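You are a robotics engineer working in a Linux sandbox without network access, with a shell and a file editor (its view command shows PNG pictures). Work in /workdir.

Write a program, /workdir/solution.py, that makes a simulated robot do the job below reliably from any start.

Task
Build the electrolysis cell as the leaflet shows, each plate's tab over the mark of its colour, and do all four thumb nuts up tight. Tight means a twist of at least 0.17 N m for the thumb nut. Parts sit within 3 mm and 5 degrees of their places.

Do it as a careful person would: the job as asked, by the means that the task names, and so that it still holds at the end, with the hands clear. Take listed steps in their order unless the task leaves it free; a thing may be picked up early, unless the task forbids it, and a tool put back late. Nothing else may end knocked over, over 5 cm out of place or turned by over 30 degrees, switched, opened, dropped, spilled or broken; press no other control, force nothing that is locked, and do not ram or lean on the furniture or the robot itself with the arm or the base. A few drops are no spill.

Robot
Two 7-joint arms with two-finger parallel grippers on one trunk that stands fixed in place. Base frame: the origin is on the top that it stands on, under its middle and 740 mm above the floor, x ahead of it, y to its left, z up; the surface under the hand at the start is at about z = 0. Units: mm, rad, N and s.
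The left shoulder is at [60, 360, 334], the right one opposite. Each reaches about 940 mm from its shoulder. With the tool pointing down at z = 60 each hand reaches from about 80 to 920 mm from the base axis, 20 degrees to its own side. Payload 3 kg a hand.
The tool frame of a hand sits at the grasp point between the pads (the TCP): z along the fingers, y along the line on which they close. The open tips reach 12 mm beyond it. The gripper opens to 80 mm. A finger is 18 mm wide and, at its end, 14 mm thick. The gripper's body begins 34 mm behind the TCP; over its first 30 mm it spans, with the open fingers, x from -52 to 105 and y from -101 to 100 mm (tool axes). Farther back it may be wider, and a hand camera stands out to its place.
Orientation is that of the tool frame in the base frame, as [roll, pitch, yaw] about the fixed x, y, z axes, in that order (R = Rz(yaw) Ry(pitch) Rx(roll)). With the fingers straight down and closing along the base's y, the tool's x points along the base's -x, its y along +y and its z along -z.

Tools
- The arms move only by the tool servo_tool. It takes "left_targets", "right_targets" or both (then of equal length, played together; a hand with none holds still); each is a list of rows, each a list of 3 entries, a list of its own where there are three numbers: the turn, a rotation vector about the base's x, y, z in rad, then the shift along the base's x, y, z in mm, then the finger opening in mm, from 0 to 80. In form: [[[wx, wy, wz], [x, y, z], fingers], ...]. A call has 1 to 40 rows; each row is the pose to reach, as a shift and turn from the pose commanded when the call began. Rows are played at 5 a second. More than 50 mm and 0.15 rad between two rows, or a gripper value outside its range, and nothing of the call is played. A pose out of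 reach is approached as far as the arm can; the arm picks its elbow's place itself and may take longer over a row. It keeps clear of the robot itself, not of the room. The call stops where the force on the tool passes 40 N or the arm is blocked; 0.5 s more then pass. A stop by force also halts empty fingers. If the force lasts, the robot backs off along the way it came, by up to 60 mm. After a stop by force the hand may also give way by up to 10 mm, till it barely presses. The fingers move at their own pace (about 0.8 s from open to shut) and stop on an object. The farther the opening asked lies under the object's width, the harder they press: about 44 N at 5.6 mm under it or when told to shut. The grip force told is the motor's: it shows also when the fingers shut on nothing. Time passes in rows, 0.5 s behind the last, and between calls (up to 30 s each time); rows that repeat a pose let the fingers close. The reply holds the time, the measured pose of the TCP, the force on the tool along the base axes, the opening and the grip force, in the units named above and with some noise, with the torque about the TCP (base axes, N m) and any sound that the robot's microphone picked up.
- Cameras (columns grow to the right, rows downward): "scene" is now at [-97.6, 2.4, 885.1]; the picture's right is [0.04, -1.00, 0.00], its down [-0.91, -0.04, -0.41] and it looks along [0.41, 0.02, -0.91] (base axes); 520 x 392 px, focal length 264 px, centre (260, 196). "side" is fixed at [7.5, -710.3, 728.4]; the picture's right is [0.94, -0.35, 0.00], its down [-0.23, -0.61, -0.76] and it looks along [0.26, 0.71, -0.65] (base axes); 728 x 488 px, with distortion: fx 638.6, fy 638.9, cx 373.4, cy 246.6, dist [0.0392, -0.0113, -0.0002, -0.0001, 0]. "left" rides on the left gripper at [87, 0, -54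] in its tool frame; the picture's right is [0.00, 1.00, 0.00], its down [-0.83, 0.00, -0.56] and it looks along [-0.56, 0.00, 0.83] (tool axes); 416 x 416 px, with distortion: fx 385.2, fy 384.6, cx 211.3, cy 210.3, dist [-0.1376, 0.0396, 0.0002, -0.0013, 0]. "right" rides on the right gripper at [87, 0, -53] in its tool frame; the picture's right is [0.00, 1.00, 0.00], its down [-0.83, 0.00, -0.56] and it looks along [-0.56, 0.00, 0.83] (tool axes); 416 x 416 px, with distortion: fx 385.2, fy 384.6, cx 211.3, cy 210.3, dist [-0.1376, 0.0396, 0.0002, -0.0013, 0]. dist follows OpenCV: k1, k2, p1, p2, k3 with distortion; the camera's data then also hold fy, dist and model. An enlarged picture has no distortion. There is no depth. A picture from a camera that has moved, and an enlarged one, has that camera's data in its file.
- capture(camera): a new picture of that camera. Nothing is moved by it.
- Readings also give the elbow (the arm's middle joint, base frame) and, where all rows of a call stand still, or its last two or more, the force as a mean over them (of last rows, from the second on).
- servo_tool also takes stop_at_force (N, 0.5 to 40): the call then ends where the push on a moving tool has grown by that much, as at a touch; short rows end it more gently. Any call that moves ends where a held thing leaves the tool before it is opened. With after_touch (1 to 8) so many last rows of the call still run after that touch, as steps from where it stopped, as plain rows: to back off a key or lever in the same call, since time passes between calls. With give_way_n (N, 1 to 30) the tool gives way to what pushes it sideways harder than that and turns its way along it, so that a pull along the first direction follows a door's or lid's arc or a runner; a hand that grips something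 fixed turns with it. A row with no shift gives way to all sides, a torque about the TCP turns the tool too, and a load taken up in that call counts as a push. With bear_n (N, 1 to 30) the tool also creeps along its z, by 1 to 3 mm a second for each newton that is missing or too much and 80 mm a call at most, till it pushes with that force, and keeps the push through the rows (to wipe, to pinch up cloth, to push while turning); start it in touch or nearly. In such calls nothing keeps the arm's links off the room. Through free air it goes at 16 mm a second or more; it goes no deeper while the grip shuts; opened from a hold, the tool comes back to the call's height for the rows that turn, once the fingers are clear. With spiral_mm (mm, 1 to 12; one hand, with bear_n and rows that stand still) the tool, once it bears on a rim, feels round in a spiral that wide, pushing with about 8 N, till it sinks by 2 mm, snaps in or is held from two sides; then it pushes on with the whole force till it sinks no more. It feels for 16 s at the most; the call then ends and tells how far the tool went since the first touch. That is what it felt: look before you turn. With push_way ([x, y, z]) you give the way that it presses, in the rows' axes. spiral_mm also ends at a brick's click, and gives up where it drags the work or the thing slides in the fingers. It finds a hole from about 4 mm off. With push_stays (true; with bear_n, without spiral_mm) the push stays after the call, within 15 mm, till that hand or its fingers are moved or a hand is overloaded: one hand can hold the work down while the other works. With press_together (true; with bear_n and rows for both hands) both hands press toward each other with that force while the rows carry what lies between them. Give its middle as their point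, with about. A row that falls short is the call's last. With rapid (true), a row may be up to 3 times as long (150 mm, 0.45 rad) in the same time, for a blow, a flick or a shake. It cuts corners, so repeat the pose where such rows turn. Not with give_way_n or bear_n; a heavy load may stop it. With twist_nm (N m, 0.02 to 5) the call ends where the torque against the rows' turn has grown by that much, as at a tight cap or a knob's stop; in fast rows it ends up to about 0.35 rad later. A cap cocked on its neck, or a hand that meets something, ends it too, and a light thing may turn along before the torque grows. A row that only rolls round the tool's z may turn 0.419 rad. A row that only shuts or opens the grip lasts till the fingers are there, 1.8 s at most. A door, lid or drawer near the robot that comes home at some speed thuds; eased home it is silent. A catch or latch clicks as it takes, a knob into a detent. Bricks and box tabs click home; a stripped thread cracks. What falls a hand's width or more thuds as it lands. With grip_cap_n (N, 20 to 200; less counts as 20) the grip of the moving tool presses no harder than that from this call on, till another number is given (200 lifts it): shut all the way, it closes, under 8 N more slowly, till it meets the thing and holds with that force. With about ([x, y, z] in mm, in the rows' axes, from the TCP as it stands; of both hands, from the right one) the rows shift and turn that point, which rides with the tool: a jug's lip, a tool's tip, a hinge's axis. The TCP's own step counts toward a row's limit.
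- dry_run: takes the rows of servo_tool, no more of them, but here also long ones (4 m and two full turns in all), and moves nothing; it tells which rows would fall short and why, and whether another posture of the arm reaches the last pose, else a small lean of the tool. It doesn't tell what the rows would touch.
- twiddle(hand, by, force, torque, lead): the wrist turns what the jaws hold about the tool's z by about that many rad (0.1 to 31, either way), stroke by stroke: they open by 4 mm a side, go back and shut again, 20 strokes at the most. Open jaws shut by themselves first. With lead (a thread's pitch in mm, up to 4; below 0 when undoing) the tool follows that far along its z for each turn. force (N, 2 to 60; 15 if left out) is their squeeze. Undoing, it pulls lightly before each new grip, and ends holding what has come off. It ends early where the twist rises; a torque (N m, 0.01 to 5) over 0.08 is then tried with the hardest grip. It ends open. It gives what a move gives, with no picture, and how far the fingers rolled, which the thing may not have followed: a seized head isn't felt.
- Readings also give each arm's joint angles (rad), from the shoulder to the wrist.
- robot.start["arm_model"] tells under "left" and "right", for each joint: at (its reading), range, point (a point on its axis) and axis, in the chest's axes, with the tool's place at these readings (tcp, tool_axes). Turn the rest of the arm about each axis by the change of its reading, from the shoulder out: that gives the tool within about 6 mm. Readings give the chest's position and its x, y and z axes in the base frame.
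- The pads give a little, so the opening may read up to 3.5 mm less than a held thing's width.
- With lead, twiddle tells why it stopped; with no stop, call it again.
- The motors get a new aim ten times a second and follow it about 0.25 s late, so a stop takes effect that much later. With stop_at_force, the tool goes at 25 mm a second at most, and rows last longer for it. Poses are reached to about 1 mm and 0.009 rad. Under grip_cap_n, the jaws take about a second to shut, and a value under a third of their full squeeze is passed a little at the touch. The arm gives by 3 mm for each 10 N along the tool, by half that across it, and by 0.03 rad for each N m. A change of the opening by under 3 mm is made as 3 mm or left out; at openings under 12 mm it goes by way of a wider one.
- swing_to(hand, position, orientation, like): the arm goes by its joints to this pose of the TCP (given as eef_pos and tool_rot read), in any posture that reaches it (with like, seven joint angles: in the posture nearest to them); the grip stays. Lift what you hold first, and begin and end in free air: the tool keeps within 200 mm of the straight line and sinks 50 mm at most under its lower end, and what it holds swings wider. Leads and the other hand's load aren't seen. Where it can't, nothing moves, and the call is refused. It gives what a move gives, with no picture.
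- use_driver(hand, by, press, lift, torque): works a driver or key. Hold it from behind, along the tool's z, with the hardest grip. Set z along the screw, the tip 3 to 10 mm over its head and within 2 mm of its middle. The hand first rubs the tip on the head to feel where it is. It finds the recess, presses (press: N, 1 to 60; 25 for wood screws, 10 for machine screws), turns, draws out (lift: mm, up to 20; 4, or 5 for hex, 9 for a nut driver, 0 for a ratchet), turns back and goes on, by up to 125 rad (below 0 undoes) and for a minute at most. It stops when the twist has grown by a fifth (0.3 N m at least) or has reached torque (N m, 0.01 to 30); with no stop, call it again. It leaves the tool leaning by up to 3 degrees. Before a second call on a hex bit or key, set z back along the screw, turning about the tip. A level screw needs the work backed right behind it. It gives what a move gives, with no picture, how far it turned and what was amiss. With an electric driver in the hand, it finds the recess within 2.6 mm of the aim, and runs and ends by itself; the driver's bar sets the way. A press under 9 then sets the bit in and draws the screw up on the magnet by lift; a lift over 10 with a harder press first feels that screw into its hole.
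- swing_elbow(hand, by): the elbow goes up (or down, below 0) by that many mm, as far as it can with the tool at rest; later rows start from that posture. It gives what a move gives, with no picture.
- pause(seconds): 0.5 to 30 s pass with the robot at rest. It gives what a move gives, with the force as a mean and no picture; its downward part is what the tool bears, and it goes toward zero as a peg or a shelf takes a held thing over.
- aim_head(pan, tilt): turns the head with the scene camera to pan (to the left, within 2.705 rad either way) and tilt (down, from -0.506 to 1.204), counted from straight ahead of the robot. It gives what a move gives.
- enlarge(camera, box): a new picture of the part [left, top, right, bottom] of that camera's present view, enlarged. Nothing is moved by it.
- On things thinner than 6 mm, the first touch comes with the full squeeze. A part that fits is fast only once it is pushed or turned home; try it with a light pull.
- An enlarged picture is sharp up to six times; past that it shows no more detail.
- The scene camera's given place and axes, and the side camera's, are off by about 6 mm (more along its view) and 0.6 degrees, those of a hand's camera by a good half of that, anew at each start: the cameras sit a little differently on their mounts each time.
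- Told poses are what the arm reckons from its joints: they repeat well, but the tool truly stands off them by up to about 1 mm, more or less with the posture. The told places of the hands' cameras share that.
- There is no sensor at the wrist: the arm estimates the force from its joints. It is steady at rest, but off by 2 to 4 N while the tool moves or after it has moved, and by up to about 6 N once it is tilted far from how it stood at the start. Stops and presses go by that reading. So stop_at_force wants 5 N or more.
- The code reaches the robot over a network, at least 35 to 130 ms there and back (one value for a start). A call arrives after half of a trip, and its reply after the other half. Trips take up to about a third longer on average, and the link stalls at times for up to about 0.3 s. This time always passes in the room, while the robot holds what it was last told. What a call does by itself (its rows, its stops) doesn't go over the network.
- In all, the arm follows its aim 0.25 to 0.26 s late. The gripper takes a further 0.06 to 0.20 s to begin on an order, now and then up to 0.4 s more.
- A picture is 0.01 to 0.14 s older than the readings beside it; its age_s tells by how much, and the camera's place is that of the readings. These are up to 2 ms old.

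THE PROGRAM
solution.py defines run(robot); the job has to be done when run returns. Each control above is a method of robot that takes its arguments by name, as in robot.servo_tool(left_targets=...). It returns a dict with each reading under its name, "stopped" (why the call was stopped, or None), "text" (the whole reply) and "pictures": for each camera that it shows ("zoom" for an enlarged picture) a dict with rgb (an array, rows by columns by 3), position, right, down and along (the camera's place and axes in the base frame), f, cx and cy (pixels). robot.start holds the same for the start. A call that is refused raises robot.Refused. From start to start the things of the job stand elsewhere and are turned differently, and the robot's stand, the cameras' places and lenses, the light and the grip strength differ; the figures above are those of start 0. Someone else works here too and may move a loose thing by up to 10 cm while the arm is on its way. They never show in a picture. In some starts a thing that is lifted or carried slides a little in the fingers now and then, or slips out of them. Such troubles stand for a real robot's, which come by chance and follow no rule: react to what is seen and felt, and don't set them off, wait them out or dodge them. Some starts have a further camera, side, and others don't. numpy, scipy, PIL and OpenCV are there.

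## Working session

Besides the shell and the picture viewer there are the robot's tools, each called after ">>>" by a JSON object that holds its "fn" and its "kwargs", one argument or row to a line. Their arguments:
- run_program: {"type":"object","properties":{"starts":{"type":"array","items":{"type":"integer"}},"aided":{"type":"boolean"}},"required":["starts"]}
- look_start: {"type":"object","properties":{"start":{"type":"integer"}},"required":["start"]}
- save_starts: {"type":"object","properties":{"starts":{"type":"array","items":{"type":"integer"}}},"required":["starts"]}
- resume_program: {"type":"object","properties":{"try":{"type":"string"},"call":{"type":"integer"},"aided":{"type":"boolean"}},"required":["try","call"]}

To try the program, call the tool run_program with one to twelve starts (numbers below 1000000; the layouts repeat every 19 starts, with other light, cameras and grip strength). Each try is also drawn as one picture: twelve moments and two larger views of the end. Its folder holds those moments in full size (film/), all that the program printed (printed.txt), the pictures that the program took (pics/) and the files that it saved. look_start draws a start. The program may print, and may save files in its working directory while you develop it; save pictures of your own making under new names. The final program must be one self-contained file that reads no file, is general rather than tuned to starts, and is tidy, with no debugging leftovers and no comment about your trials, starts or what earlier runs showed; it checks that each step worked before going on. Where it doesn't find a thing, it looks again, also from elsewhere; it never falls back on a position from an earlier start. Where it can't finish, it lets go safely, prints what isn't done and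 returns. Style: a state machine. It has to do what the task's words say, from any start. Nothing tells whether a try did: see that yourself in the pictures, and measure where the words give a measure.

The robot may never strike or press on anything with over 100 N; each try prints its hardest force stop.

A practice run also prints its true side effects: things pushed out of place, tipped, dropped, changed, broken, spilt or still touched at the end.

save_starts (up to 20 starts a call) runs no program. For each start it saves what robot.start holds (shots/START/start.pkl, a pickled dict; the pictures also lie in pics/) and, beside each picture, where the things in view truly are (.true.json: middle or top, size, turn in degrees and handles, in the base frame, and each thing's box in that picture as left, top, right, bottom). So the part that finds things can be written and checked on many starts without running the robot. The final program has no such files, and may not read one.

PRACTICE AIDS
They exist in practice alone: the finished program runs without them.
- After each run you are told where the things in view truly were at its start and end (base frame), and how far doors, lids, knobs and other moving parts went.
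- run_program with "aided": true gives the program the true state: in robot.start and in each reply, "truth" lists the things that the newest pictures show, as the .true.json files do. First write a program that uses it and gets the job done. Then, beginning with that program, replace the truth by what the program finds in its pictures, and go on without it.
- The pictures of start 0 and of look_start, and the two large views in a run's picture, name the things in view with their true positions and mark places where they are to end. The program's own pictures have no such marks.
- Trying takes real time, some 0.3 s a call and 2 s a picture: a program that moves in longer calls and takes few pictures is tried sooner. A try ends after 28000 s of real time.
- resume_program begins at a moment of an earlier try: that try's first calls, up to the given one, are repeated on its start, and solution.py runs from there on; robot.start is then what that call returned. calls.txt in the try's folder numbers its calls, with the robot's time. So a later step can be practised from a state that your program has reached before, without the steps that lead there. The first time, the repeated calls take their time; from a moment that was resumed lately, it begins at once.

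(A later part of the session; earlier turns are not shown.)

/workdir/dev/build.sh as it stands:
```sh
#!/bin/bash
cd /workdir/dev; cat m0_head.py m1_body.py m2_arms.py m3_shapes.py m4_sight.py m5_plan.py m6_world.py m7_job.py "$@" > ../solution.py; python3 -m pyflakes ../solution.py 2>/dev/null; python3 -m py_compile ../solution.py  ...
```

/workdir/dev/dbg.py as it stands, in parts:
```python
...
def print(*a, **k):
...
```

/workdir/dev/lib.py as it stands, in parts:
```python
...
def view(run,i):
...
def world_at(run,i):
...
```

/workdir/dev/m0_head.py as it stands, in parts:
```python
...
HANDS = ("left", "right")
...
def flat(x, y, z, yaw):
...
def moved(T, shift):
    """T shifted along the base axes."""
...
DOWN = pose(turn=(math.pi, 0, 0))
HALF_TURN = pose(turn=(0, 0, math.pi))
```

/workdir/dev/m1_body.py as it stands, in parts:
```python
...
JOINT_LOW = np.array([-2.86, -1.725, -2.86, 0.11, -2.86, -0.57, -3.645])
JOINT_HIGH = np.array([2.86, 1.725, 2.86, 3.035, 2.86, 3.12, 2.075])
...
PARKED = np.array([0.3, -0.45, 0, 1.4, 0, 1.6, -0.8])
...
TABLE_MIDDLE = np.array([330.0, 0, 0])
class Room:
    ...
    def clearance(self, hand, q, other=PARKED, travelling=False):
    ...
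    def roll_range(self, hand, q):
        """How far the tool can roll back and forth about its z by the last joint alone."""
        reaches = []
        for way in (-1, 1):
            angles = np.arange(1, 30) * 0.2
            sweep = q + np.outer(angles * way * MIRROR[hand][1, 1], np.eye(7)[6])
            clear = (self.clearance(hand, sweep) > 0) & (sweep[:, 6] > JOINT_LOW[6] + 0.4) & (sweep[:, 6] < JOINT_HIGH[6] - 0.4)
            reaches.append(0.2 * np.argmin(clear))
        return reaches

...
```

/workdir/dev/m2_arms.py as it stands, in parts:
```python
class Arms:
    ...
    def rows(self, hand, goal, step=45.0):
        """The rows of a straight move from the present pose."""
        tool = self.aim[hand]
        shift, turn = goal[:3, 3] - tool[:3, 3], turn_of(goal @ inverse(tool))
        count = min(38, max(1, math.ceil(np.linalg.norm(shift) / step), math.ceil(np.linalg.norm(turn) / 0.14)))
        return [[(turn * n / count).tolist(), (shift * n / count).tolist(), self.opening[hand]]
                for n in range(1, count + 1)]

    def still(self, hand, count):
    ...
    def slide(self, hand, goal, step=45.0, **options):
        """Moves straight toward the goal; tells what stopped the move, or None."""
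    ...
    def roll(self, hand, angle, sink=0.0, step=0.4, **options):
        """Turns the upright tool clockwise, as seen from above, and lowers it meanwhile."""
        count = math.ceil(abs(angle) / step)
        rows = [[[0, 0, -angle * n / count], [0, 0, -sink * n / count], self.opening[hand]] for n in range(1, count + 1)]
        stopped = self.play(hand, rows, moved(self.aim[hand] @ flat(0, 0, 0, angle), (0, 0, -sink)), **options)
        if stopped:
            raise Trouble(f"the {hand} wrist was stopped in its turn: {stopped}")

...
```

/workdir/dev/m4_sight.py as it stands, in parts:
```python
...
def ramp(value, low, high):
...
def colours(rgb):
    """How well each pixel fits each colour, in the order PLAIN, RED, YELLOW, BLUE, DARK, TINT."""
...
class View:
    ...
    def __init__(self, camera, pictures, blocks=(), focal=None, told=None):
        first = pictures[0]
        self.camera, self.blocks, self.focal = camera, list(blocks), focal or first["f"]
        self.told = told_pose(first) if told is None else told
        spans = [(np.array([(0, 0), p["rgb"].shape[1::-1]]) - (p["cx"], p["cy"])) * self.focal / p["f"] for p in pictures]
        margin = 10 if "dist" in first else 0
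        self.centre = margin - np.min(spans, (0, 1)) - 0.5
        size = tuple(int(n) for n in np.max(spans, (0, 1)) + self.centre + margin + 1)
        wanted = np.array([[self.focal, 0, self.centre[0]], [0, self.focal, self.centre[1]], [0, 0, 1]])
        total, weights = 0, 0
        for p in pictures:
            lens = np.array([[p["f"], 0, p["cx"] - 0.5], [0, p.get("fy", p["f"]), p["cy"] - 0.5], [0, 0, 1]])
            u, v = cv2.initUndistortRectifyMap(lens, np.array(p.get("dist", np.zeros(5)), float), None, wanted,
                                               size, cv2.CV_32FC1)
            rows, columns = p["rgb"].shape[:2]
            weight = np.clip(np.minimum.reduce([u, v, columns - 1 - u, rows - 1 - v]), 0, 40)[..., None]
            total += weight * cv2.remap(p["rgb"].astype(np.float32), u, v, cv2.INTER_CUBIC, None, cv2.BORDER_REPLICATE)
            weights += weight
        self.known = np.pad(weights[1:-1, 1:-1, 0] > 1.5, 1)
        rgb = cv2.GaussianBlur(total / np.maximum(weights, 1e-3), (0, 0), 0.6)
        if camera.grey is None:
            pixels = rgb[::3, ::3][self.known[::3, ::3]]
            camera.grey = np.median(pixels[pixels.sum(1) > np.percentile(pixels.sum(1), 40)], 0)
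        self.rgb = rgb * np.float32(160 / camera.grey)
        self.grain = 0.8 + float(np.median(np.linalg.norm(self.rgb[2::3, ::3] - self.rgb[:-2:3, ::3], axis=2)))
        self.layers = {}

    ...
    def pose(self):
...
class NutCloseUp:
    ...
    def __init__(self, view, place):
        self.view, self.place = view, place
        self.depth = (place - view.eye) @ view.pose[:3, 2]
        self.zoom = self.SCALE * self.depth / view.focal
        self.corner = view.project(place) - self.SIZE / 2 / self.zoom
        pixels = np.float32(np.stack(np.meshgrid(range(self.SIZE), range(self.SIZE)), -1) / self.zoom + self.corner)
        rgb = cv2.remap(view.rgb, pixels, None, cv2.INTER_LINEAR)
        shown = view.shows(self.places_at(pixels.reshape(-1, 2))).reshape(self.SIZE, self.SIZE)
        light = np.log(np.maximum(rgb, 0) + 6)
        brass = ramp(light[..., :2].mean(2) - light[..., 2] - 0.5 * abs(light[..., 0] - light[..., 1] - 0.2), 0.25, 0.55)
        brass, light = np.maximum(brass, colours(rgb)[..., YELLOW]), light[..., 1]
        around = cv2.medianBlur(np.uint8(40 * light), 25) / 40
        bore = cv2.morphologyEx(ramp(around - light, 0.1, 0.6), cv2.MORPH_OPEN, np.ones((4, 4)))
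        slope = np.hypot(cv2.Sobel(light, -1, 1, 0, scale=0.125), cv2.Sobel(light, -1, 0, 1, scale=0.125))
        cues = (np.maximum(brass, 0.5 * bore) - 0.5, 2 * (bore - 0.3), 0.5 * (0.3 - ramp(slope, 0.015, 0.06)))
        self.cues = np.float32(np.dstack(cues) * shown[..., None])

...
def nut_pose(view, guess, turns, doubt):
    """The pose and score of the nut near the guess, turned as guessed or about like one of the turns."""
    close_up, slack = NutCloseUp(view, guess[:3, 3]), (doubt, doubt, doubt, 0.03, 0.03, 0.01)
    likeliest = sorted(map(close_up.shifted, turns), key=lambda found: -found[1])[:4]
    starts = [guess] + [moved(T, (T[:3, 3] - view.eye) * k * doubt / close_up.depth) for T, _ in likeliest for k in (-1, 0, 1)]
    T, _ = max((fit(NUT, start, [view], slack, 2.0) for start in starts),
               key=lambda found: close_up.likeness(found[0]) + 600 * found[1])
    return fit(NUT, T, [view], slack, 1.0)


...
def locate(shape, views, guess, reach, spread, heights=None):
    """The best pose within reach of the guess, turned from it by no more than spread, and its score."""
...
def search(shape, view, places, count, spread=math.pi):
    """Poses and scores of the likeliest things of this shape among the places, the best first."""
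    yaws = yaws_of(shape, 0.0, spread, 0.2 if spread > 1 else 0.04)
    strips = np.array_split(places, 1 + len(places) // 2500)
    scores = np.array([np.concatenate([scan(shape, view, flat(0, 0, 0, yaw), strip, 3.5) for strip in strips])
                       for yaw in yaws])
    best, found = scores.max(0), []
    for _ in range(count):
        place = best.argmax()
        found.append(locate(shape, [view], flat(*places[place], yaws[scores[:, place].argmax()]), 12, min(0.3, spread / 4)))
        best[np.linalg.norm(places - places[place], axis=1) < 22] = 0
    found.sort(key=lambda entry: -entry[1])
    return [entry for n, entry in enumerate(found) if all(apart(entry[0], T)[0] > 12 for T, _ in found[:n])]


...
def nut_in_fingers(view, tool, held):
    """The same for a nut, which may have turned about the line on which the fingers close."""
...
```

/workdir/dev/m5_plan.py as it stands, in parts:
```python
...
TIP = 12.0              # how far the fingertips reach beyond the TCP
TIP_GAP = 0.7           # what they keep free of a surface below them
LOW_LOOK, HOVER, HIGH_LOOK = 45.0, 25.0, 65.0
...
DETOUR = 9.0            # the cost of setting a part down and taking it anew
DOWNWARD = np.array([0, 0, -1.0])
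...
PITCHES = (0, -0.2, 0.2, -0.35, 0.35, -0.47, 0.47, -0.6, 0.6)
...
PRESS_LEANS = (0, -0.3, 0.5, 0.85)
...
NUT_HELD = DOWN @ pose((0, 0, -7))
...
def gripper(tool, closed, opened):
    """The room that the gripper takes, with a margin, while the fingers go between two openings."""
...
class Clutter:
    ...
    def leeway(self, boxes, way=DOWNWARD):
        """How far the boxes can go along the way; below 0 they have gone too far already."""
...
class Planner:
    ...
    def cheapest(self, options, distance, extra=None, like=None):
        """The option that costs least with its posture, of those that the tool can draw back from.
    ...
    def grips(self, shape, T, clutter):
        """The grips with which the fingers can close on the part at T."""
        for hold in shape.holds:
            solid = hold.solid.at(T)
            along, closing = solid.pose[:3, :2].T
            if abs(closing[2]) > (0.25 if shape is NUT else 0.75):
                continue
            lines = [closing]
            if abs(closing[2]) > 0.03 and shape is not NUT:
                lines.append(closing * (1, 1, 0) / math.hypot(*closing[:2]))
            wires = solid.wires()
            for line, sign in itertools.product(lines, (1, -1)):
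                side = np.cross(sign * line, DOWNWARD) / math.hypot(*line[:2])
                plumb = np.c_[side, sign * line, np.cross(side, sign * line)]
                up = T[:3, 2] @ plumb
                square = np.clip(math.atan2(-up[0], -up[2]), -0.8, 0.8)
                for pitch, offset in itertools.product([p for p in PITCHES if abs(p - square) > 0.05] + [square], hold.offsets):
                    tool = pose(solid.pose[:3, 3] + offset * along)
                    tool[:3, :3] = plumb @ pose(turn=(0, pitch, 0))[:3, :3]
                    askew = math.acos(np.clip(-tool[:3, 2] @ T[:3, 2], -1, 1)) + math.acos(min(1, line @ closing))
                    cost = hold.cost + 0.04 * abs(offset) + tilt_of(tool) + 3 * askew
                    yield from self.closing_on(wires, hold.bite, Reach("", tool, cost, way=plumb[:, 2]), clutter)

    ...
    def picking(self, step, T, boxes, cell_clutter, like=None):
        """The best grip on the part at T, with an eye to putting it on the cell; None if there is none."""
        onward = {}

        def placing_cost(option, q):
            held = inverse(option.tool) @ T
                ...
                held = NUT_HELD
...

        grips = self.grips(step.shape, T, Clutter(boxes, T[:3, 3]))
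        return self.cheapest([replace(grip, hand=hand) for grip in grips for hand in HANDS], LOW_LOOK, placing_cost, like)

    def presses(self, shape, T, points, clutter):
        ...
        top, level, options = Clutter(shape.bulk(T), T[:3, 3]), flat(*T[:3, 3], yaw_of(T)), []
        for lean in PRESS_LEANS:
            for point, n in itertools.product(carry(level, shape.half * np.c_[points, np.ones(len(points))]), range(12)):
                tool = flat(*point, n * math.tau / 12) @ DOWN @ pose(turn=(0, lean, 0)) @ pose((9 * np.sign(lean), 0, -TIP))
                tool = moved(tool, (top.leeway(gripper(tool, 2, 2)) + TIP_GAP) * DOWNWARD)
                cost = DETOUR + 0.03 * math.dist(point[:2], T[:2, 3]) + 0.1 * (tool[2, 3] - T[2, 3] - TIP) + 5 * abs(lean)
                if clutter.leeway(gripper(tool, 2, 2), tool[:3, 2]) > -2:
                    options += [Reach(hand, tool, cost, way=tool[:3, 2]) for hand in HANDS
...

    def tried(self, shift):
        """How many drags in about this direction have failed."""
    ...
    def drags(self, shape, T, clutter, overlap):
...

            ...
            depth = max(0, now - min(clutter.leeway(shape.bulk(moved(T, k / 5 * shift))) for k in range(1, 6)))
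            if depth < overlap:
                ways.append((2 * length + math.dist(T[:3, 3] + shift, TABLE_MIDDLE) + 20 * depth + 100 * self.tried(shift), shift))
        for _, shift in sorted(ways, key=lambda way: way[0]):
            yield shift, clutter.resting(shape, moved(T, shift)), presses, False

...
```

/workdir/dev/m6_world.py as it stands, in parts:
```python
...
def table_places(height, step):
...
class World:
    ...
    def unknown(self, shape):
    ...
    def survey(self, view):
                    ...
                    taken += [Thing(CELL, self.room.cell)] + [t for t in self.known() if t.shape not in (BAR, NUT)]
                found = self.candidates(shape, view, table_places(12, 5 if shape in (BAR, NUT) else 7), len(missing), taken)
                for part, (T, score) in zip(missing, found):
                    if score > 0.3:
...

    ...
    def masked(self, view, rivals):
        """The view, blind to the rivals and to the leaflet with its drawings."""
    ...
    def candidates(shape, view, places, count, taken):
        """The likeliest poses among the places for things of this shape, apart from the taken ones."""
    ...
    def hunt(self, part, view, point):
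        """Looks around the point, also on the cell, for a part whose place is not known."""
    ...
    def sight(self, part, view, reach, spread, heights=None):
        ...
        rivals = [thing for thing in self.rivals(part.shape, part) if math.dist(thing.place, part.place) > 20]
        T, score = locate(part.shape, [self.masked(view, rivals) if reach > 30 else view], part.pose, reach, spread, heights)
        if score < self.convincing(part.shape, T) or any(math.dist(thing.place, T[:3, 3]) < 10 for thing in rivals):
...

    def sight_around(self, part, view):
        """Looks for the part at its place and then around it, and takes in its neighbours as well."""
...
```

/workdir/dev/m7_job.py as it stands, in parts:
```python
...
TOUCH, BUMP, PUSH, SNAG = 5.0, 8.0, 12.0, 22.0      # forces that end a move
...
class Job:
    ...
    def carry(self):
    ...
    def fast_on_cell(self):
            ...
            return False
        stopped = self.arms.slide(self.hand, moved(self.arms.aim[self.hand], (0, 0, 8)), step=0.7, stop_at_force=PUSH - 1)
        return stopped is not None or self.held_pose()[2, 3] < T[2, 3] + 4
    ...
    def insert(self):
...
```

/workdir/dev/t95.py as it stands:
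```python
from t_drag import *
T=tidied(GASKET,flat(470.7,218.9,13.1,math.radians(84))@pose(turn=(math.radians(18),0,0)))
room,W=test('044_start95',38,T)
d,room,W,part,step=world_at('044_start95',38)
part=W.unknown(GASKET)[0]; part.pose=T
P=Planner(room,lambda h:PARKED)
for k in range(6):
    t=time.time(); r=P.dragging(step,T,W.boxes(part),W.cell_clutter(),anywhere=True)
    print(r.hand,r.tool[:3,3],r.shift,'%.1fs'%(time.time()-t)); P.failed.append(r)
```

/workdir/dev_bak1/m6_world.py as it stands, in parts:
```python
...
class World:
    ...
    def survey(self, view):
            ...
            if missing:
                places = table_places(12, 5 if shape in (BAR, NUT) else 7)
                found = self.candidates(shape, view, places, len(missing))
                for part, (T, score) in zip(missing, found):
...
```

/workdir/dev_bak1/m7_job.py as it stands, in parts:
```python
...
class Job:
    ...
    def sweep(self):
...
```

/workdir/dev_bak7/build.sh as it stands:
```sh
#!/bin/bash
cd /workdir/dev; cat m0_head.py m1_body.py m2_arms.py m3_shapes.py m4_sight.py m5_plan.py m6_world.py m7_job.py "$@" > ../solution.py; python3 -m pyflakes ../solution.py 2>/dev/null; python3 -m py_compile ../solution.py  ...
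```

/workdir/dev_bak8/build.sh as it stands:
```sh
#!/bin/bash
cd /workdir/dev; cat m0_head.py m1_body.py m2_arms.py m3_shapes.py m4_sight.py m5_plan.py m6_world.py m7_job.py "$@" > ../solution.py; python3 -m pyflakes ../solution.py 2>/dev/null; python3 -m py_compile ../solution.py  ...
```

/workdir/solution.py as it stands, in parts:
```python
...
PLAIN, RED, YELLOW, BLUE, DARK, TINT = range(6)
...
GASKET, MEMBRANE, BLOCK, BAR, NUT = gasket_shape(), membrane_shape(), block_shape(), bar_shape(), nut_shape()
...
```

```bash
cd /workdir/dev; python3 - <<'E'
def rep(f,old,new):
    s=open(f).read(); assert s.count(old)==1,(f,old); open(f,'w').write(s.replace(old,new))
rep('m0_head.py',"HALF_TURN = pose(turn=(0, 0, math.pi))\n\n","")
rep('m1_body.py',"""            clear = (self.clearance(hand, sweep) > 0) & (sweep[:, 6] > JOINT_LOW[6] + 0.4) & (sweep[:, 6] < JOINT_HIGH[6] - 0.4)
            reaches.append(0.2 * np.argmin(clear))""","""            in_range = (sweep[:, 6] > JOINT_LOW[6] + 0.4) & (sweep[:, 6] < JOINT_HIGH[6] - 0.4)
            reaches.append(0.2 * np.argmin(in_range & (self.clearance(hand, sweep) > 0)))""")
rep('m2_arms.py',"""self.opening[hand]] for n in range(1, count + 1)]
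        stopped""","""self.opening[hand]]
                for n in range(1, count + 1)]
        stopped""")
rep('m4_sight.py',"""* self.focal / p["f"] for p in pictures]""","""* self.focal / p["f"]
                 for p in pictures]""")
rep('m4_sight.py',"""        brass = ramp(light[..., :2].mean(2) - light[..., 2] - 0.5 * abs(light[..., 0] - light[..., 1] - 0.2), 0.25, 0.55)
        brass, light = np.maximum(brass, colours(rgb)[..., YELLOW]), light[..., 1]""","""        warmth = light[..., :2].mean(2) - light[..., 2] - 0.5 * abs(light[..., 0] - light[..., 1] - 0.2)
        brass, light = np.maximum(ramp(warmth, 0.25, 0.55), colours(rgb)[..., YELLOW]), light[..., 1]""")
rep('m4_sight.py',"""close_up.depth) for T, _ in likeliest for k in (-1, 0, 1)]""","""close_up.depth)
                        for T, _ in likeliest for k in (-1, 0, 1)]""")
rep('m4_sight.py',"""        found.append(locate(shape, [view], flat(*places[place], yaws[scores[:, place].argmax()]), 12, min(0.3, spread / 4)))""","""        guess = flat(*places[place], yaws[scores[:, place].argmax()])
        found.append(locate(shape, [view], guess, 12, min(0.3, spread / 4)))""")
rep('m5_plan.py',"""                for pitch, offset in itertools.product([p for p in PITCHES if abs(p - square) > 0.05] + [square], hold.offsets):""","""                pitches = [pitch for pitch in PITCHES if abs(pitch - square) > 0.05] + [square]
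                for pitch, offset in itertools.product(pitches, hold.offsets):""")
rep('m5_plan.py',"""        return self.cheapest([replace(grip, hand=hand) for grip in grips for hand in HANDS], LOW_LOOK, placing_cost, like)""","""        options = [replace(grip, hand=hand) for grip in grips for hand in HANDS]
        return self.cheapest(options, LOW_LOOK, placing_cost, like)""")
rep('m5_plan.py',"""        for lean in PRESS_LEANS:
            for point, n in itertools.product(carry(level, shape.half * np.c_[points, np.ones(len(points))]), range(12)):
                tool = flat(*point, n * math.tau / 12) @ DOWN @ pose(turn=(0, lean, 0)) @ pose((9 * np.sign(lean), 0, -TIP))
                tool = moved(tool, (top.leeway(gripper(tool, 2, 2)) + TIP_GAP) * DOWNWARD)
                cost = DETOUR + 0.03 * math.dist(point[:2], T[:2, 3]) + 0.1 * (tool[2, 3] - T[2, 3] - TIP) + 5 * abs(lean)
""","""        spots = carry(level, shape.half * np.c_[points, np.ones(len(points))])
        for lean in PRESS_LEANS:
            on_tip = DOWN @ pose(turn=(0, lean, 0)) @ pose((9 * np.sign(lean), 0, -TIP))
            for spot, n in itertools.product(spots, range(12)):
                tool = flat(*spot, n * math.tau / 12) @ on_tip
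                tool = moved(tool, (top.leeway(gripper(tool, 2, 2)) + TIP_GAP) * DOWNWARD)
                height = tool[2, 3] - T[2, 3] - TIP
                cost = DETOUR + 0.03 * math.dist(spot[:2], T[:2, 3]) + 0.1 * height + 5 * abs(lean)
""")
rep('m5_plan.py',"""            if depth < overlap:
                ways.append((2 * length + math.dist(T[:3, 3] + shift, TABLE_MIDDLE) + 20 * depth + 100 * self.tried(shift), shift))
""","""            cost = 2 * length + math.dist(T[:3, 3] + shift, TABLE_MIDDLE) + 20 * depth + 100 * self.tried(shift)
            ways += [(cost, shift)] if depth < overlap else []
""")
rep('m5_plan.py',"""to where it can be gripped, or just anywhere; or None.\"\"\"""","""to where it can be gripped, or anywhere; or None.\"\"\"""")
rep('m6_world.py',"""                found = self.candidates(shape, view, table_places(12, 5 if shape in (BAR, NUT) else 7), len(missing), taken)
                for part, (T, score) in zip(missing, found):""","""                places = table_places(12, 5 if shape in (BAR, NUT) else 7)
                for part, (T, score) in zip(missing, self.candidates(shape, view, places, len(missing), taken)):""")
rep('m6_world.py',"""        T, score = locate(part.shape, [self.masked(view, rivals) if reach > 30 else view], part.pose, reach, spread, heights)""","""        views = [self.masked(view, rivals) if reach > 30 else view]
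        T, score = locate(part.shape, views, part.pose, reach, spread, heights)""")
rep('m7_job.py',"""        stopped = self.arms.slide(self.hand, moved(self.arms.aim[self.hand], (0, 0, 8)), step=0.7, stop_at_force=PUSH - 1)""","""        higher = moved(self.arms.aim[self.hand], (0, 0, 8))
        stopped = self.arms.slide(self.hand, higher, step=0.7, stop_at_force=PUSH - 1)""")
E
./build.sh; awk 'length>120{print FILENAME":"FNR":"$0}' ../solution.py; sed -n 84,96p ../solution.py; python3 t95.py; python3 - <<'E'
import sys; sys.path.insert(0,'/workdir/dev')
from lib import *
v=view('044_start95',36); d,room,W,part,step=world_at('044_start95',36)
p=W.unknown(GASKET)[0]; W.hunt(p,v,np.array([470,220,10.])); print(p.pose[:3,3]); print(W.sight_around(p,v),p.pose[:3,3])
v=view('044_start98',82); d=v.d; print(nut_in_fingers(v,d['tool'],NUT_HELD)[1])
print(room.roll_range('right',PARKED))
E
cp ../solution.py ../final_candidate_1.py
```

```text
2468 ../solution.py
    T = pose(turn=share * turn_of(B @ inverse(A))) @ A
    T[:3, 3] = A[:3, 3] + share * (B[:3, 3] - A[:3, 3])
    return T


DOWN = pose(turn=(math.pi, 0, 0))

# ---------------------------------------------------------------- the arms
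# The right arm is modelled; the left one is its mirror image.

LINKS = ((0, 333, 0), (0, 0, -1), (0, 316, 1), (82.5, 0, 1), (-82.5, 384, -1), (0, 0, 1), (88, 0, 1))
FOOT = np.array([60.0, -360.0, 1.0])
TOOL_LENGTH = 207.0
044_start95 38 gasket [470.7 218.9  13.1] t18 grip None 1.1s | drag ('left', array([487.41, 217.14,  25.15]), 0, 180, array([55.  , 95.26,  0.  ]), np.float64(10.1)) 3.0s
left [487.41 217.14  25.15] [20.  0.  0.] 1.5s
right [470.7  218.9   30.61] [ 10.   -17.32   0.  ] 1.4s
left [487.41 217.14  26.45] [-10.   -17.32   0.  ] 2.6s
right [470.7  218.9   31.91] [10.   17.32  0.  ] 1.6s
right [470.7  218.9   32.49] [-10.    17.32   0.  ] 1.4s
left [490.77 249.17  24.61] [-20.   0.   0.] 1.6s
[470.62 219.46  12.8 ]
True [470.64 219.63  12.45]
0.6692781351931769
[np.float64(2.4000000000000004), np.float64(2.4000000000000004)]
```

```bash
cd /workdir/dev; echo >> m0_head.py; ./build.sh; sed -n 88,93p ../solution.py; cp ../solution.py ../final_candidate_1.py; md5sum ../solution.py
```

```text
2469 ../solution.py

DOWN = pose(turn=(math.pi, 0, 0))


# ---------------------------------------------------------------- the arms
# The right arm is modelled; the left one is its mirror image.
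01bda3df2376de5a0a416d2676b4ac1f  ../solution.py
```

>>> {"fn": "run_program", "kwargs": {
  "starts": [200,201,202,203,204,205,206,207,208,209,210,211],
  "aided": false
}}

```text
start 200: the program ran to its end; ended at 1459 s after 1118 calls; force stops 0; side effects: none; picture: runs/049_start200/film.png
truly, at the start (base frame, mm): cell base middle [200.0, 37.0, 40.0], turned 8.0 degrees; cell gasket middle [267.0, 345.0, 20.0], turned -98.0 degrees; anode plate middle [366.0, 207.0, 20.0], turned -74.0 degrees; membrane frame middle [366.0, 343.0, 20.0], turned -99.0 degrees; cathode plate middle [265.0, 193.0, 20.0], turned -90.0 degrees; cell gasket middle [468.0, 192.0, 20.0], turned -88.0 degrees; top cell block middle [161.0, -217.0, 9.0], turned -27.0 degrees; clamp bar middle [399.0, -193.0, 18.0], turned -85.0 degrees; clamp bar middle [432.0, -237.0, 15.0], turned -93.0 degrees; thumb nut middle [468.0, -27.0, 8.0], turned 45.0 degrees; thumb nut middle [356.0, -384.0, 8.0], turned 20.0 degrees; thumb nut middle [320.0, 29.0, 8.0], turned 148.0 degrees; thumb nut middle [411.0, 2.0, 8.0], turned -5.0 degrees; leaflet middle [629.0, 0.0, 133.0], turned -90.0 degrees
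truly, at the end (base frame, mm): cell base middle [200.0, 35.0, 40.0], turned 8.0 degrees; cell gasket middle [200.0, 35.0, 44.0], turned -173.0 degrees; anode plate middle [189.0, 33.0, 34.0], turned 8.0 degrees; membrane frame middle [200.0, 35.0, 38.0], turned -173.0 degrees; cathode plate middle [212.0, 36.0, 41.0], turned 8.0 degrees; cell gasket middle [200.0, 35.0, 31.0], turned 7.0 degrees; top cell block middle [200.0, 35.0, 55.0], turned 8.0 degrees; clamp bar middle [175.0, 31.0, 68.0], turned 7.0 degrees; clamp bar middle [225.0, 38.0, 68.0], turned 8.0 degrees; thumb nut middle [180.0, -8.0, 79.0], turned -129.0 degrees; thumb nut middle [231.0, -2.0, 79.0], turned -34.0 degrees; thumb nut middle [169.0, 71.0, 79.0], turned 169.0 degrees; thumb nut middle [221.0, 78.0, 79.0], turned 121.0 degrees
CARRY: the part slipped out of the fingers
The cell is built and its four nuts are tight.

start 201: the program ran to its end; ended at 1597 s after 1281 calls; force stops 0; side effects: none; picture: runs/049_start201/film.png
truly, at the start (base frame, mm): cell base middle [276.0, -14.0, 40.0], turned -88.0 degrees; cell gasket middle [290.0, 354.0, 18.0], turned -88.0 degrees; anode plate middle [376.0, 199.0, 20.0], turned -90.0 degrees; membrane frame middle [438.0, 354.0, 6.0], turned -91.0 degrees; cathode plate middle [264.0, 201.0, 20.0], turned -89.0 degrees; cell gasket middle [453.0, 222.0, 14.0], turned -90.0 degrees; top cell block middle [96.0, -219.0, 9.0], turned -98.0 degrees; clamp bar middle [416.0, -172.0, 8.0], turned -100.0 degrees; clamp bar middle [407.0, -306.0, 18.0], turned -90.0 degrees; thumb nut middle [587.0, -276.0, 8.0], turned -46.0 degrees; thumb nut middle [187.0, -129.0, 8.0], turned 23.0 degrees; thumb nut middle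 [331.0, -406.0, 8.0], turned 27.0 degrees; thumb nut middle [391.0, 40.0, 8.0], turned -141.0 degrees; leaflet middle [619.0, -26.0, 133.0], turned -86.0 degrees
truly, at the end (base frame, mm): cell base middle [276.0, -14.0, 40.0], turned -88.0 degrees; cell gasket middle [276.0, -14.0, 31.0], turned -88.0 degrees; anode plate middle [275.0, -2.0, 34.0], turned -88.0 degrees; membrane frame middle [276.0, -14.0, 37.0], turned -88.0 degrees; cathode plate middle [276.0, -26.0, 41.0], turned -87.0 degrees; cell gasket middle [276.0, -14.0, 44.0], turned -88.0 degrees; top cell block middle [276.0, -14.0, 54.0], turned -88.0 degrees; clamp bar middle [277.0, -39.0, 67.0], turned -88.0 degrees; clamp bar middle [274.0, 12.0, 67.0], turned -88.0 degrees; thumb nut middle [315.0, 13.0, 79.0], turned -59.0 degrees; thumb nut middle [235.0, 10.0, 79.0], turned 43.0 degrees; thumb nut middle [237.0, -42.0, 79.0], turned 34.0 degrees; thumb nut middle [317.0, -39.0, 79.0], turned 28.0 degrees
The cell is built and its four nuts are tight.

start 202: the program ran to its end; ended at 1330 s after 1089 calls; force stops 0; side effects: none; picture: runs/049_start202/film.png
truly, at the start (base frame, mm): cell base middle [306.0, 14.0, 40.0], turned -91.0 degrees; cell gasket middle [264.0, 343.0, 20.0], turned -100.0 degrees; anode plate middle [375.0, 215.0, 20.0], turned -89.0 degrees; membrane frame middle [373.0, 341.0, 20.0], turned -87.0 degrees; cathode plate middle [260.0, 209.0, 20.0], turned -94.0 degrees; cell gasket middle [457.0, 196.0, 20.0], turned -84.0 degrees; top cell block middle [150.0, 94.0, 9.0], turned 103.0 degrees; clamp bar middle [390.0, -255.0, 18.0], turned -89.0 degrees; clamp bar middle [421.0, -305.0, 17.0], turned -99.0 degrees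; thumb nut middle [422.0, -46.0, 8.0], turned -172.0 degrees; thumb nut middle [139.0, -169.0, 8.0], turned 92.0 degrees; thumb nut middle [491.0, -254.0, 12.0], turned -151.0 degrees; thumb nut middle [533.0, -349.0, 8.0], turned 80.0 degrees; leaflet middle [629.0, 0.0, 133.0], turned -90.0 degrees
truly, at the end (base frame, mm): cell base middle [306.0, 15.0, 40.0], turned -90.0 degrees; cell gasket middle [306.0, 15.0, 44.0], turned -91.0 degrees; anode plate middle [306.0, 27.0, 34.0], turned -90.0 degrees; membrane frame middle [306.0, 15.0, 38.0], turned -90.0 degrees; cathode plate middle [306.0, 4.0, 41.0], turned -90.0 degrees; cell gasket middle [306.0, 16.0, 31.0], turned -91.0 degrees; top cell block middle [306.0, 16.0, 55.0], turned 90.0 degrees; clamp bar middle [306.0, 41.0, 68.0], turned -91.0 degrees; clamp bar middle [307.0, -10.0, 68.0], turned -91.0 degrees; thumb nut middle [346.0, -11.0, 79.0], turned -161.0 degrees; thumb nut middle [266.0, -10.0, 79.0], turned -154.0 degrees; thumb nut middle [346.0, 41.0, 79.0], turned -41.0 degrees; thumb nut middle [266.0, 42.0, 79.0], turned -94.0 degrees
GRIP: the part slipped out of the fingers
The cell is built and its four nuts are tight.

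start 203: the program ran to its end; ended at 1430 s after 1111 calls; force stops 0; side effects: none; picture: runs/049_start203/film.png
truly, at the start (base frame, mm): cell base middle [195.0, -36.0, 40.0], turned -122.0 degrees; cell gasket middle [277.0, 350.0, 20.0], turned -90.0 degrees; anode plate middle [366.0, 208.0, 20.0], turned -81.0 degrees; membrane frame middle [385.0, 353.0, 18.0], turned -87.0 degrees; cathode plate middle [261.0, 221.0, 20.0], turned -96.0 degrees; cell gasket middle [452.0, 187.0, 20.0], turned -96.0 degrees; top cell block middle [500.0, -453.0, 9.0], turned 1.0 degrees; clamp bar middle [398.0, -177.0, 8.0], turned -90.0 degrees; clamp bar middle [409.0, -304.0, 18.0], turned -94.0 degrees; thumb nut middle [393.0, -109.0, 8.0], turned 112.0 degrees; thumb nut middle [462.0, -67.0, 8.0], turned -139.0 degrees; thumb nut middle [484.0, -197.0, 12.0], turned 46.0 degrees; thumb nut middle [106.0, -201.0, 8.0], turned 52.0 degrees; leaflet middle [619.0, 6.0, 133.0], turned -92.0 degrees
truly, at the end (base frame, mm): cell base middle [194.0, -37.0, 40.0], turned -122.0 degrees; cell gasket middle [194.0, -37.0, 44.0], turned -122.0 degrees; anode plate middle [201.0, -27.0, 34.0], turned -122.0 degrees; membrane frame middle [194.0, -37.0, 38.0], turned -122.0 degrees; cathode plate middle [188.0, -47.0, 41.0], turned -122.0 degrees; cell gasket middle [194.0, -37.0, 31.0], turned -122.0 degrees; top cell block middle [195.0, -37.0, 55.0], turned 58.0 degrees; clamp bar middle [182.0, -59.0, 68.0], turned -122.0 degrees; clamp bar middle [208.0, -15.0, 68.0], turned -122.0 degrees; thumb nut middle [215.0, -81.0, 79.0], turned 175.0 degrees; thumb nut middle [174.0, 6.0, 79.0], turned 62.0 degrees; thumb nut middle [147.0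, -38.0, 79.0], turned -129.0 degrees; thumb nut middle [242.0, -36.0, 79.0], turned -161.0 degrees
APPROACH: the thumb nut is not where it was
The cell is built and its four nuts are tight.

start 204: the program ran to its end; ended at 1397 s after 1145 calls; force stops 0; side effects: none; picture: runs/049_start204/film.png
truly, at the start (base frame, mm): cell base middle [422.0, 13.0, 40.0], turned -164.0 degrees; cell gasket middle [286.0, 392.0, 19.0], turned -81.0 degrees; anode plate middle [346.0, 248.0, 20.0], turned -95.0 degrees; membrane frame middle [427.0, 403.0, 6.0], turned -82.0 degrees; cathode plate middle [265.0, 243.0, 20.0], turned -90.0 degrees; cell gasket middle [428.0, 283.0, 14.0], turned -93.0 degrees; top cell block middle [236.0, 28.0, 9.0], turned 53.0 degrees; clamp bar middle [420.0, -141.0, 17.0], turned -85.0 degrees; clamp bar middle [402.0, -255.0, 18.0], turned -99.0 degrees; thumb nut middle [472.0, -360.0, 8.0], turned -19.0 degrees; thumb nut middle [184.0, -158.0, 8.0], turned -148.0 degrees; thumb nut middle [267.0, -94.0, 8.0], turned -171.0 degrees; thumb nut middle [629.0, -259.0, 8.0], turned 95.0 degrees; leaflet middle [629.0, 50.0, 133.0], turned -90.0 degrees
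truly, at the end (base frame, mm): cell base middle [420.0, 13.0, 40.0], turned -165.0 degrees; cell gasket middle [421.0, 13.0, 44.0], turned 15.0 degrees; anode plate middle [431.0, 16.0, 34.0], turned -165.0 degrees; membrane frame middle [421.0, 13.0, 38.0], turned -165.0 degrees; cathode plate middle [409.0, 10.0, 41.0], turned -164.0 degrees; cell gasket middle [420.0, 13.0, 31.0], turned -164.0 degrees; top cell block middle [420.0, 13.0, 55.0], turned 16.0 degrees; clamp bar middle [396.0, 6.0, 68.0], turned 15.0 degrees; clamp bar middle [446.0, 20.0, 68.0], turned 16.0 degrees; thumb nut middle [385.0, 45.0, 79.0], turned 132.0 degrees; thumb nut middle [435.0, 59.0, 79.0], turned -32.0 degrees; thumb nut middle [406.0, -32.0, 79.0], turned -82.0 degrees; thumb nut middle [456.0, -19.0, 79.0], turned -121.0 degrees
GRIP: the part slipped out of the fingers
APPROACH: the thumb nut is not where it was
The cell is built and its four nuts are tight.

start 205: the program ran to its end; ended at 1498 s after 1231 calls; force stops 0; side effects: none; picture: runs/049_start205/film.png
truly, at the start (base frame, mm): cell base middle [317.0, -36.0, 40.0], turned -170.0 degrees; cell gasket middle [288.0, 344.0, 19.0], turned -100.0 degrees; anode plate middle [360.0, 208.0, 20.0], turned -93.0 degrees; membrane frame middle [389.0, 341.0, 17.0], turned -103.0 degrees; cathode plate middle [266.0, 209.0, 20.0], turned -92.0 degrees; cell gasket middle [455.0, 191.0, 20.0], turned -89.0 degrees; top cell block middle [130.0, -178.0, 9.0], turned -40.0 degrees; clamp bar middle [419.0, -172.0, 8.0], turned -88.0 degrees; clamp bar middle [405.0, -294.0, 18.0], turned -100.0 degrees; thumb nut middle [573.0, -344.0, 8.0], turned -27.0 degrees; thumb nut middle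 [226.0, -175.0, 8.0], turned 142.0 degrees; thumb nut middle [508.0, -200.0, 10.0], turned -7.0 degrees; thumb nut middle [458.0, -45.0, 8.0], turned -168.0 degrees; leaflet middle [632.0, -28.0, 133.0], turned -89.0 degrees
truly, at the end (base frame, mm): cell base middle [313.0, -36.0, 40.0], turned -169.0 degrees; cell gasket middle [313.0, -36.0, 31.0], turned -169.0 degrees; anode plate middle [324.0, -34.0, 34.0], turned -169.0 degrees; membrane frame middle [314.0, -36.0, 37.0], turned 11.0 degrees; cathode plate middle [302.0, -38.0, 41.0], turned -169.0 degrees; cell gasket middle [314.0, -36.0, 44.0], turned -169.0 degrees; top cell block middle [313.0, -36.0, 54.0], turned 11.0 degrees; clamp bar middle [289.0, -41.0, 67.0], turned -169.0 degrees; clamp bar middle [338.0, -30.0, 67.0], turned -169.0 degrees; thumb nut middle [280.0, -1.0, 79.0], turned -149.0 degrees; thumb nut middle [331.0, 8.0, 79.0], turned -163.0 degrees; thumb nut middle [346.0, -70.0, 79.0], turned 75.0 degrees; thumb nut middle [295.0, -80.0, 79.0], turned 71.0 degrees
The cell is built and its four nuts are tight.

start 206: the program ran to its end; ended at 1388 s after 1101 calls; force stops 0; side effects: none; picture: runs/049_start206/film.png
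truly, at the start (base frame, mm): cell base middle [269.0, 108.0, 40.0], turned 150.0 degrees; cell gasket middle [334.0, 441.0, 18.0], turned -75.0 degrees; anode plate middle [369.0, 309.0, 20.0], turned -97.0 degrees; membrane frame middle [437.0, 451.0, 6.0], turned -90.0 degrees; cathode plate middle [265.0, 293.0, 20.0], turned -90.0 degrees; cell gasket middle [457.0, 290.0, 20.0], turned -88.0 degrees; top cell block middle [154.0, -63.0, 9.0], turned -30.0 degrees; clamp bar middle [407.0, -80.0, 8.0], turned -101.0 degrees; clamp bar middle [408.0, -166.0, 18.0], turned -82.0 degrees; thumb nut middle [408.0, 90.0, 8.0], turned -43.0 degrees; thumb nut middle [457.0, 100.0, 8.0], turned 153.0 degrees; thumb nut middle [287.0, -17.0, 8.0], turned 7.0 degrees; thumb nut middle [185.0, -214.0, 8.0], turned 118.0 degrees; leaflet middle [631.0, 75.0, 133.0], turned -89.0 degrees
truly, at the end (base frame, mm): cell base middle [269.0, 107.0, 40.0], turned 151.0 degrees; cell gasket middle [269.0, 106.0, 44.0], turned 152.0 degrees; anode plate middle [280.0, 101.0, 34.0], turned 152.0 degrees; membrane frame middle [269.0, 107.0, 38.0], turned 151.0 degrees; cathode plate middle [258.0, 113.0, 41.0], turned 151.0 degrees; cell gasket middle [269.0, 107.0, 31.0], turned -29.0 degrees; top cell block middle [269.0, 107.0, 55.0], turned -29.0 degrees; clamp bar middle [291.0, 94.0, 68.0], turned -29.0 degrees; clamp bar middle [246.0, 119.0, 68.0], turned -29.0 degrees; thumb nut middle [311.0, 129.0, 79.0], turned 168.0 degrees; thumb nut middle [266.0, 154.0, 79.0], turned -34.0 degrees; thumb nut middle [227.0, 84.0, 79.0], turned 126.0 degrees; thumb nut middle [272.0, 59.0, 79.0], turned -129.0 degrees
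The cell is built and its four nuts are tight.

start 207: the program ran to its end; ended at 1609 s after 1274 calls; force stops 0; side effects: none; picture: runs/049_start207/film.png
truly, at the start (base frame, mm): cell base middle [285.0, -88.0, 40.0], turned -175.0 degrees; cell gasket middle [265.0, 245.0, 20.0], turned -90.0 degrees; anode plate middle [371.0, 99.0, 20.0], turned -80.0 degrees; membrane frame middle [361.0, 246.0, 20.0], turned -102.0 degrees; cathode plate middle [278.0, 121.0, 20.0], turned -90.0 degrees; cell gasket middle [455.0, 95.0, 20.0], turned -90.0 degrees; top cell block middle [83.0, -154.0, 9.0], turned -124.0 degrees; clamp bar middle [390.0, -313.0, 18.0], turned -90.0 degrees; clamp bar middle [404.0, -274.0, 8.0], turned -93.0 degrees; thumb nut middle [469.0, -359.0, 12.0], turned 165.0 degrees; thumb nut middle [518.0, -540.0, 8.0], turned -56.0 degrees; thumb nut middle [594.0, -364.0, 8.0], turned 38.0 degrees; thumb nut middle [383.0, -232.0, 8.0], turned -179.0 degrees; leaflet middle [611.0, -84.0, 133.0], turned -87.0 degrees
truly, at the end (base frame, mm): cell base middle [283.0, -87.0, 40.0], turned -176.0 degrees; cell gasket middle [283.0, -86.0, 31.0], turned -175.0 degrees; anode plate middle [295.0, -86.0, 34.0], turned -176.0 degrees; membrane frame middle [283.0, -86.0, 37.0], turned -176.0 degrees; cathode plate middle [271.0, -88.0, 41.0], turned -176.0 degrees; cell gasket middle [284.0, -87.0, 44.0], turned 4.0 degrees; top cell block middle [283.0, -87.0, 54.0], turned 4.0 degrees; clamp bar middle [258.0, -89.0, 67.0], turned -176.0 degrees; clamp bar middle [309.0, -85.0, 67.0], turned -176.0 degrees; thumb nut middle [254.0, -49.0, 79.0], turned -126.0 degrees; thumb nut middle [306.0, -45.0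, 79.0], turned -20.0 degrees; thumb nut middle [312.0, -125.0, 79.0], turned -67.0 degrees; thumb nut middle [261.0, -129.0, 79.0], turned 97.0 degrees
The cell is built and its four nuts are tight.

start 208: the program ran to its end; ended at 1772 s after 1363 calls; force stops 1, the hardest at 40 N; side effects: none; picture: runs/049_start208/film.png
truly, at the start (base frame, mm): cell base middle [166.0, 77.0, 40.0], turned -105.0 degrees; cell gasket middle [213.0, 453.0, 20.0], turned -90.0 degrees; anode plate middle [311.0, 314.0, 20.0], turned -110.0 degrees; membrane frame middle [298.0, 443.0, 20.0], turned -85.0 degrees; cathode plate middle [207.0, 309.0, 20.0], turned -94.0 degrees; cell gasket middle [402.0, 324.0, 14.0], turned -91.0 degrees; top cell block middle [200.0, -163.0, 9.0], turned 127.0 degrees; clamp bar middle [340.0, -95.0, 18.0], turned -89.0 degrees; clamp bar middle [356.0, -154.0, 18.0], turned -96.0 degrees; thumb nut middle [427.0, 63.0, 8.0], turned -38.0 degrees; thumb nut middle [340.0, -236.0, 12.0], turned 55.0 degrees; thumb nut middle [280.0, 69.0, 8.0], turned 165.0 degrees; thumb nut middle [298.0, -6.0, 8.0], turned -131.0 degrees; leaflet middle [579.0, 100.0, 133.0], turned -90.0 degrees
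truly, at the end (base frame, mm): cell base middle [167.0, 76.0, 40.0], turned -106.0 degrees; cell gasket middle [167.0, 75.0, 31.0], turned -106.0 degrees; anode plate middle [171.0, 86.0, 34.0], turned -106.0 degrees; membrane frame middle [168.0, 76.0, 37.0], turned 74.0 degrees; cathode plate middle [164.0, 64.0, 41.0], turned -106.0 degrees; cell gasket middle [168.0, 75.0, 44.0], turned -106.0 degrees; top cell block middle [167.0, 76.0, 54.0], turned 74.0 degrees; clamp bar middle [161.0, 50.0, 67.0], turned -106.0 degrees; clamp bar middle [173.0, 100.0, 67.0], turned -106.0 degrees; thumb nut middle [136.0, 111.0, 79.0], turned 21.0 degrees; thumb nut middle [122.0, 61.0, 79.0], turned 170.0 degrees; thumb nut middle [213.0, 90.0, 79.0], turned 32.0 degrees; thumb nut middle [198.0, 40.0, 79.0], turned -112.0 degrees
GRIP: the fingers do not hold the thumb nut
The cell is built and its four nuts are tight.

start 209: the program ran to its end; ended at 1552 s after 1293 calls; force stops 0; side effects: none; picture: runs/049_start209/film.png
truly, at the start (base frame, mm): cell base middle [238.0, 20.0, 40.0], turned 27.0 degrees; cell gasket middle [261.0, 337.0, 20.0], turned -95.0 degrees; anode plate middle [373.0, 211.0, 20.0], turned -86.0 degrees; membrane frame middle [345.0, 342.0, 20.0], turned -100.0 degrees; cathode plate middle [274.0, 203.0, 20.0], turned -99.0 degrees; cell gasket middle [460.0, 220.0, 14.0], turned -97.0 degrees; top cell block middle [141.0, -165.0, 9.0], turned 157.0 degrees; clamp bar middle [423.0, -237.0, 17.0], turned -85.0 degrees; clamp bar middle [388.0, -292.0, 18.0], turned -89.0 degrees; thumb nut middle [289.0, -126.0, 8.0], turned -18.0 degrees; thumb nut middle [592.0, -280.0, 8.0], turned 4.0 degrees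; thumb nut middle [468.0, -192.0, 12.0], turned 135.0 degrees; thumb nut middle [414.0, -330.0, 12.0], turned 168.0 degrees; leaflet middle [634.0, -1.0, 133.0], turned -89.0 degrees
truly, at the end (base frame, mm): cell base middle [238.0, 18.0, 40.0], turned 26.0 degrees; cell gasket middle [239.0, 18.0, 31.0], turned -153.0 degrees; anode plate middle [228.0, 13.0, 34.0], turned 27.0 degrees; membrane frame middle [238.0, 19.0, 37.0], turned -154.0 degrees; cathode plate middle [249.0, 24.0, 41.0], turned 26.0 degrees; cell gasket middle [238.0, 19.0, 44.0], turned -153.0 degrees; top cell block middle [238.0, 19.0, 54.0], turned -154.0 degrees; clamp bar middle [215.0, 7.0, 67.0], turned 26.0 degrees; clamp bar middle [261.0, 30.0, 67.0], turned 26.0 degrees; thumb nut middle [244.0, 66.0, 79.0], turned -51.0 degrees; thumb nut middle [197.0, 43.0, 79.0], turned -83.0 degrees; thumb nut middle [279.0, -6.0, 79.0], turned 76.0 degrees; thumb nut middle [233.0, -29.0, 79.0], turned 123.0 degrees
The cell is built and its four nuts are tight.

start 210: the program ran to its end; ended at 1343 s after 1085 calls; force stops 0; side effects: none; picture: runs/049_start210/film.png
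truly, at the start (base frame, mm): cell base middle [179.0, -48.0, 40.0], turned -109.0 degrees; cell gasket middle [275.0, 344.0, 20.0], turned -83.0 degrees; anode plate middle [342.0, 216.0, 20.0], turned -89.0 degrees; membrane frame middle [369.0, 352.0, 20.0], turned -93.0 degrees; cathode plate middle [261.0, 220.0, 20.0], turned -93.0 degrees; cell gasket middle [425.0, 185.0, 16.0], turned -90.0 degrees; top cell block middle [235.0, -313.0, 9.0], turned 81.0 degrees; clamp bar middle [405.0, -250.0, 18.0], turned -85.0 degrees; clamp bar middle [422.0, -310.0, 17.0], turned -90.0 degrees; thumb nut middle [436.0, -173.0, 12.0], turned 74.0 degrees; thumb nut middle [449.0, -413.0, 8.0], turned 166.0 degrees; thumb nut middle [611.0, -273.0, 8.0], turned -69.0 degrees; thumb nut middle [325.0, -15.0, 8.0], turned -61.0 degrees; leaflet middle [630.0, -30.0, 133.0], turned -89.0 degrees
truly, at the end (base frame, mm): cell base middle [179.0, -47.0, 40.0], turned -109.0 degrees; cell gasket middle [179.0, -47.0, 44.0], turned -109.0 degrees; anode plate middle [183.0, -36.0, 34.0], turned -109.0 degrees; membrane frame middle [178.0, -47.0, 38.0], turned -109.0 degrees; cathode plate middle [175.0, -59.0, 41.0], turned -109.0 degrees; cell gasket middle [179.0, -48.0, 31.0], turned -109.0 degrees; top cell block middle [179.0, -46.0, 55.0], turned 71.0 degrees; clamp bar middle [187.0, -23.0, 68.0], turned -110.0 degrees; clamp bar middle [170.0, -71.0, 68.0], turned -110.0 degrees; thumb nut middle [150.0, -9.0, 79.0], turned 168.0 degrees; thumb nut middle [132.0, -58.0, 79.0], turned -4.0 degrees; thumb nut middle [225.0, -36.0, 79.0], turned 23.0 degrees; thumb nut middle [208.0, -85.0, 79.0], turned -94.0 degrees
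The cell is built and its four nuts are tight.

start 211: the program ran to its end; ended at 1690 s after 1352 calls; force stops 0; side effects: none; picture: runs/049_start211/film.png
truly, at the start (base frame, mm): cell base middle [290.0, 5.0, 40.0], turned 31.0 degrees; cell gasket middle [269.0, 347.0, 20.0], turned -89.0 degrees; anode plate middle [363.0, 220.0, 20.0], turned -88.0 degrees; membrane frame middle [442.0, 358.0, 6.0], turned -87.0 degrees; cathode plate middle [275.0, 202.0, 20.0], turned -91.0 degrees; cell gasket middle [452.0, 223.0, 14.0], turned -103.0 degrees; top cell block middle [260.0, -175.0, 9.0], turned -67.0 degrees; clamp bar middle [409.0, -200.0, 18.0], turned -82.0 degrees; clamp bar middle [389.0, -270.0, 18.0], turned -90.0 degrees; thumb nut middle [279.0, -416.0, 8.0], turned -129.0 degrees; thumb nut middle [448.0, -61.0, 8.0], turned -19.0 degrees; thumb nut middle [450.0, -396.0, 8.0], turned -160.0 degrees; thumb nut middle [281.0, -320.0, 8.0], turned 162.0 degrees; leaflet middle [623.0, -35.0, 133.0], turned -89.0 degrees
truly, at the end (base frame, mm): cell base middle [290.0, 4.0, 40.0], turned 31.0 degrees; cell gasket middle [290.0, 4.0, 31.0], turned -149.0 degrees; anode plate middle [280.0, -2.0, 34.0], turned 31.0 degrees; membrane frame middle [290.0, 5.0, 37.0], turned -149.0 degrees; cathode plate middle [301.0, 11.0, 41.0], turned 31.0 degrees; cell gasket middle [290.0, 4.0, 44.0], turned 31.0 degrees; top cell block middle [290.0, 4.0, 54.0], turned 31.0 degrees; clamp bar middle [268.0, -10.0, 67.0], turned 31.0 degrees; clamp bar middle [312.0, 17.0, 67.0], turned 31.0 degrees; thumb nut middle [333.0, -17.0, 79.0], turned -153.0 degrees; thumb nut middle [288.0, -43.0, 79.0], turned 66.0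 degrees; thumb nut middle [292.0, 52.0, 79.0], turned 173.0 degrees; thumb nut middle [247.0, 25.0, 79.0], turned 114.0 degrees
GRIP: the part slipped out of the fingers
APPROACH: the thumb nut is not where it was
The cell is built and its four nuts are tight.
```

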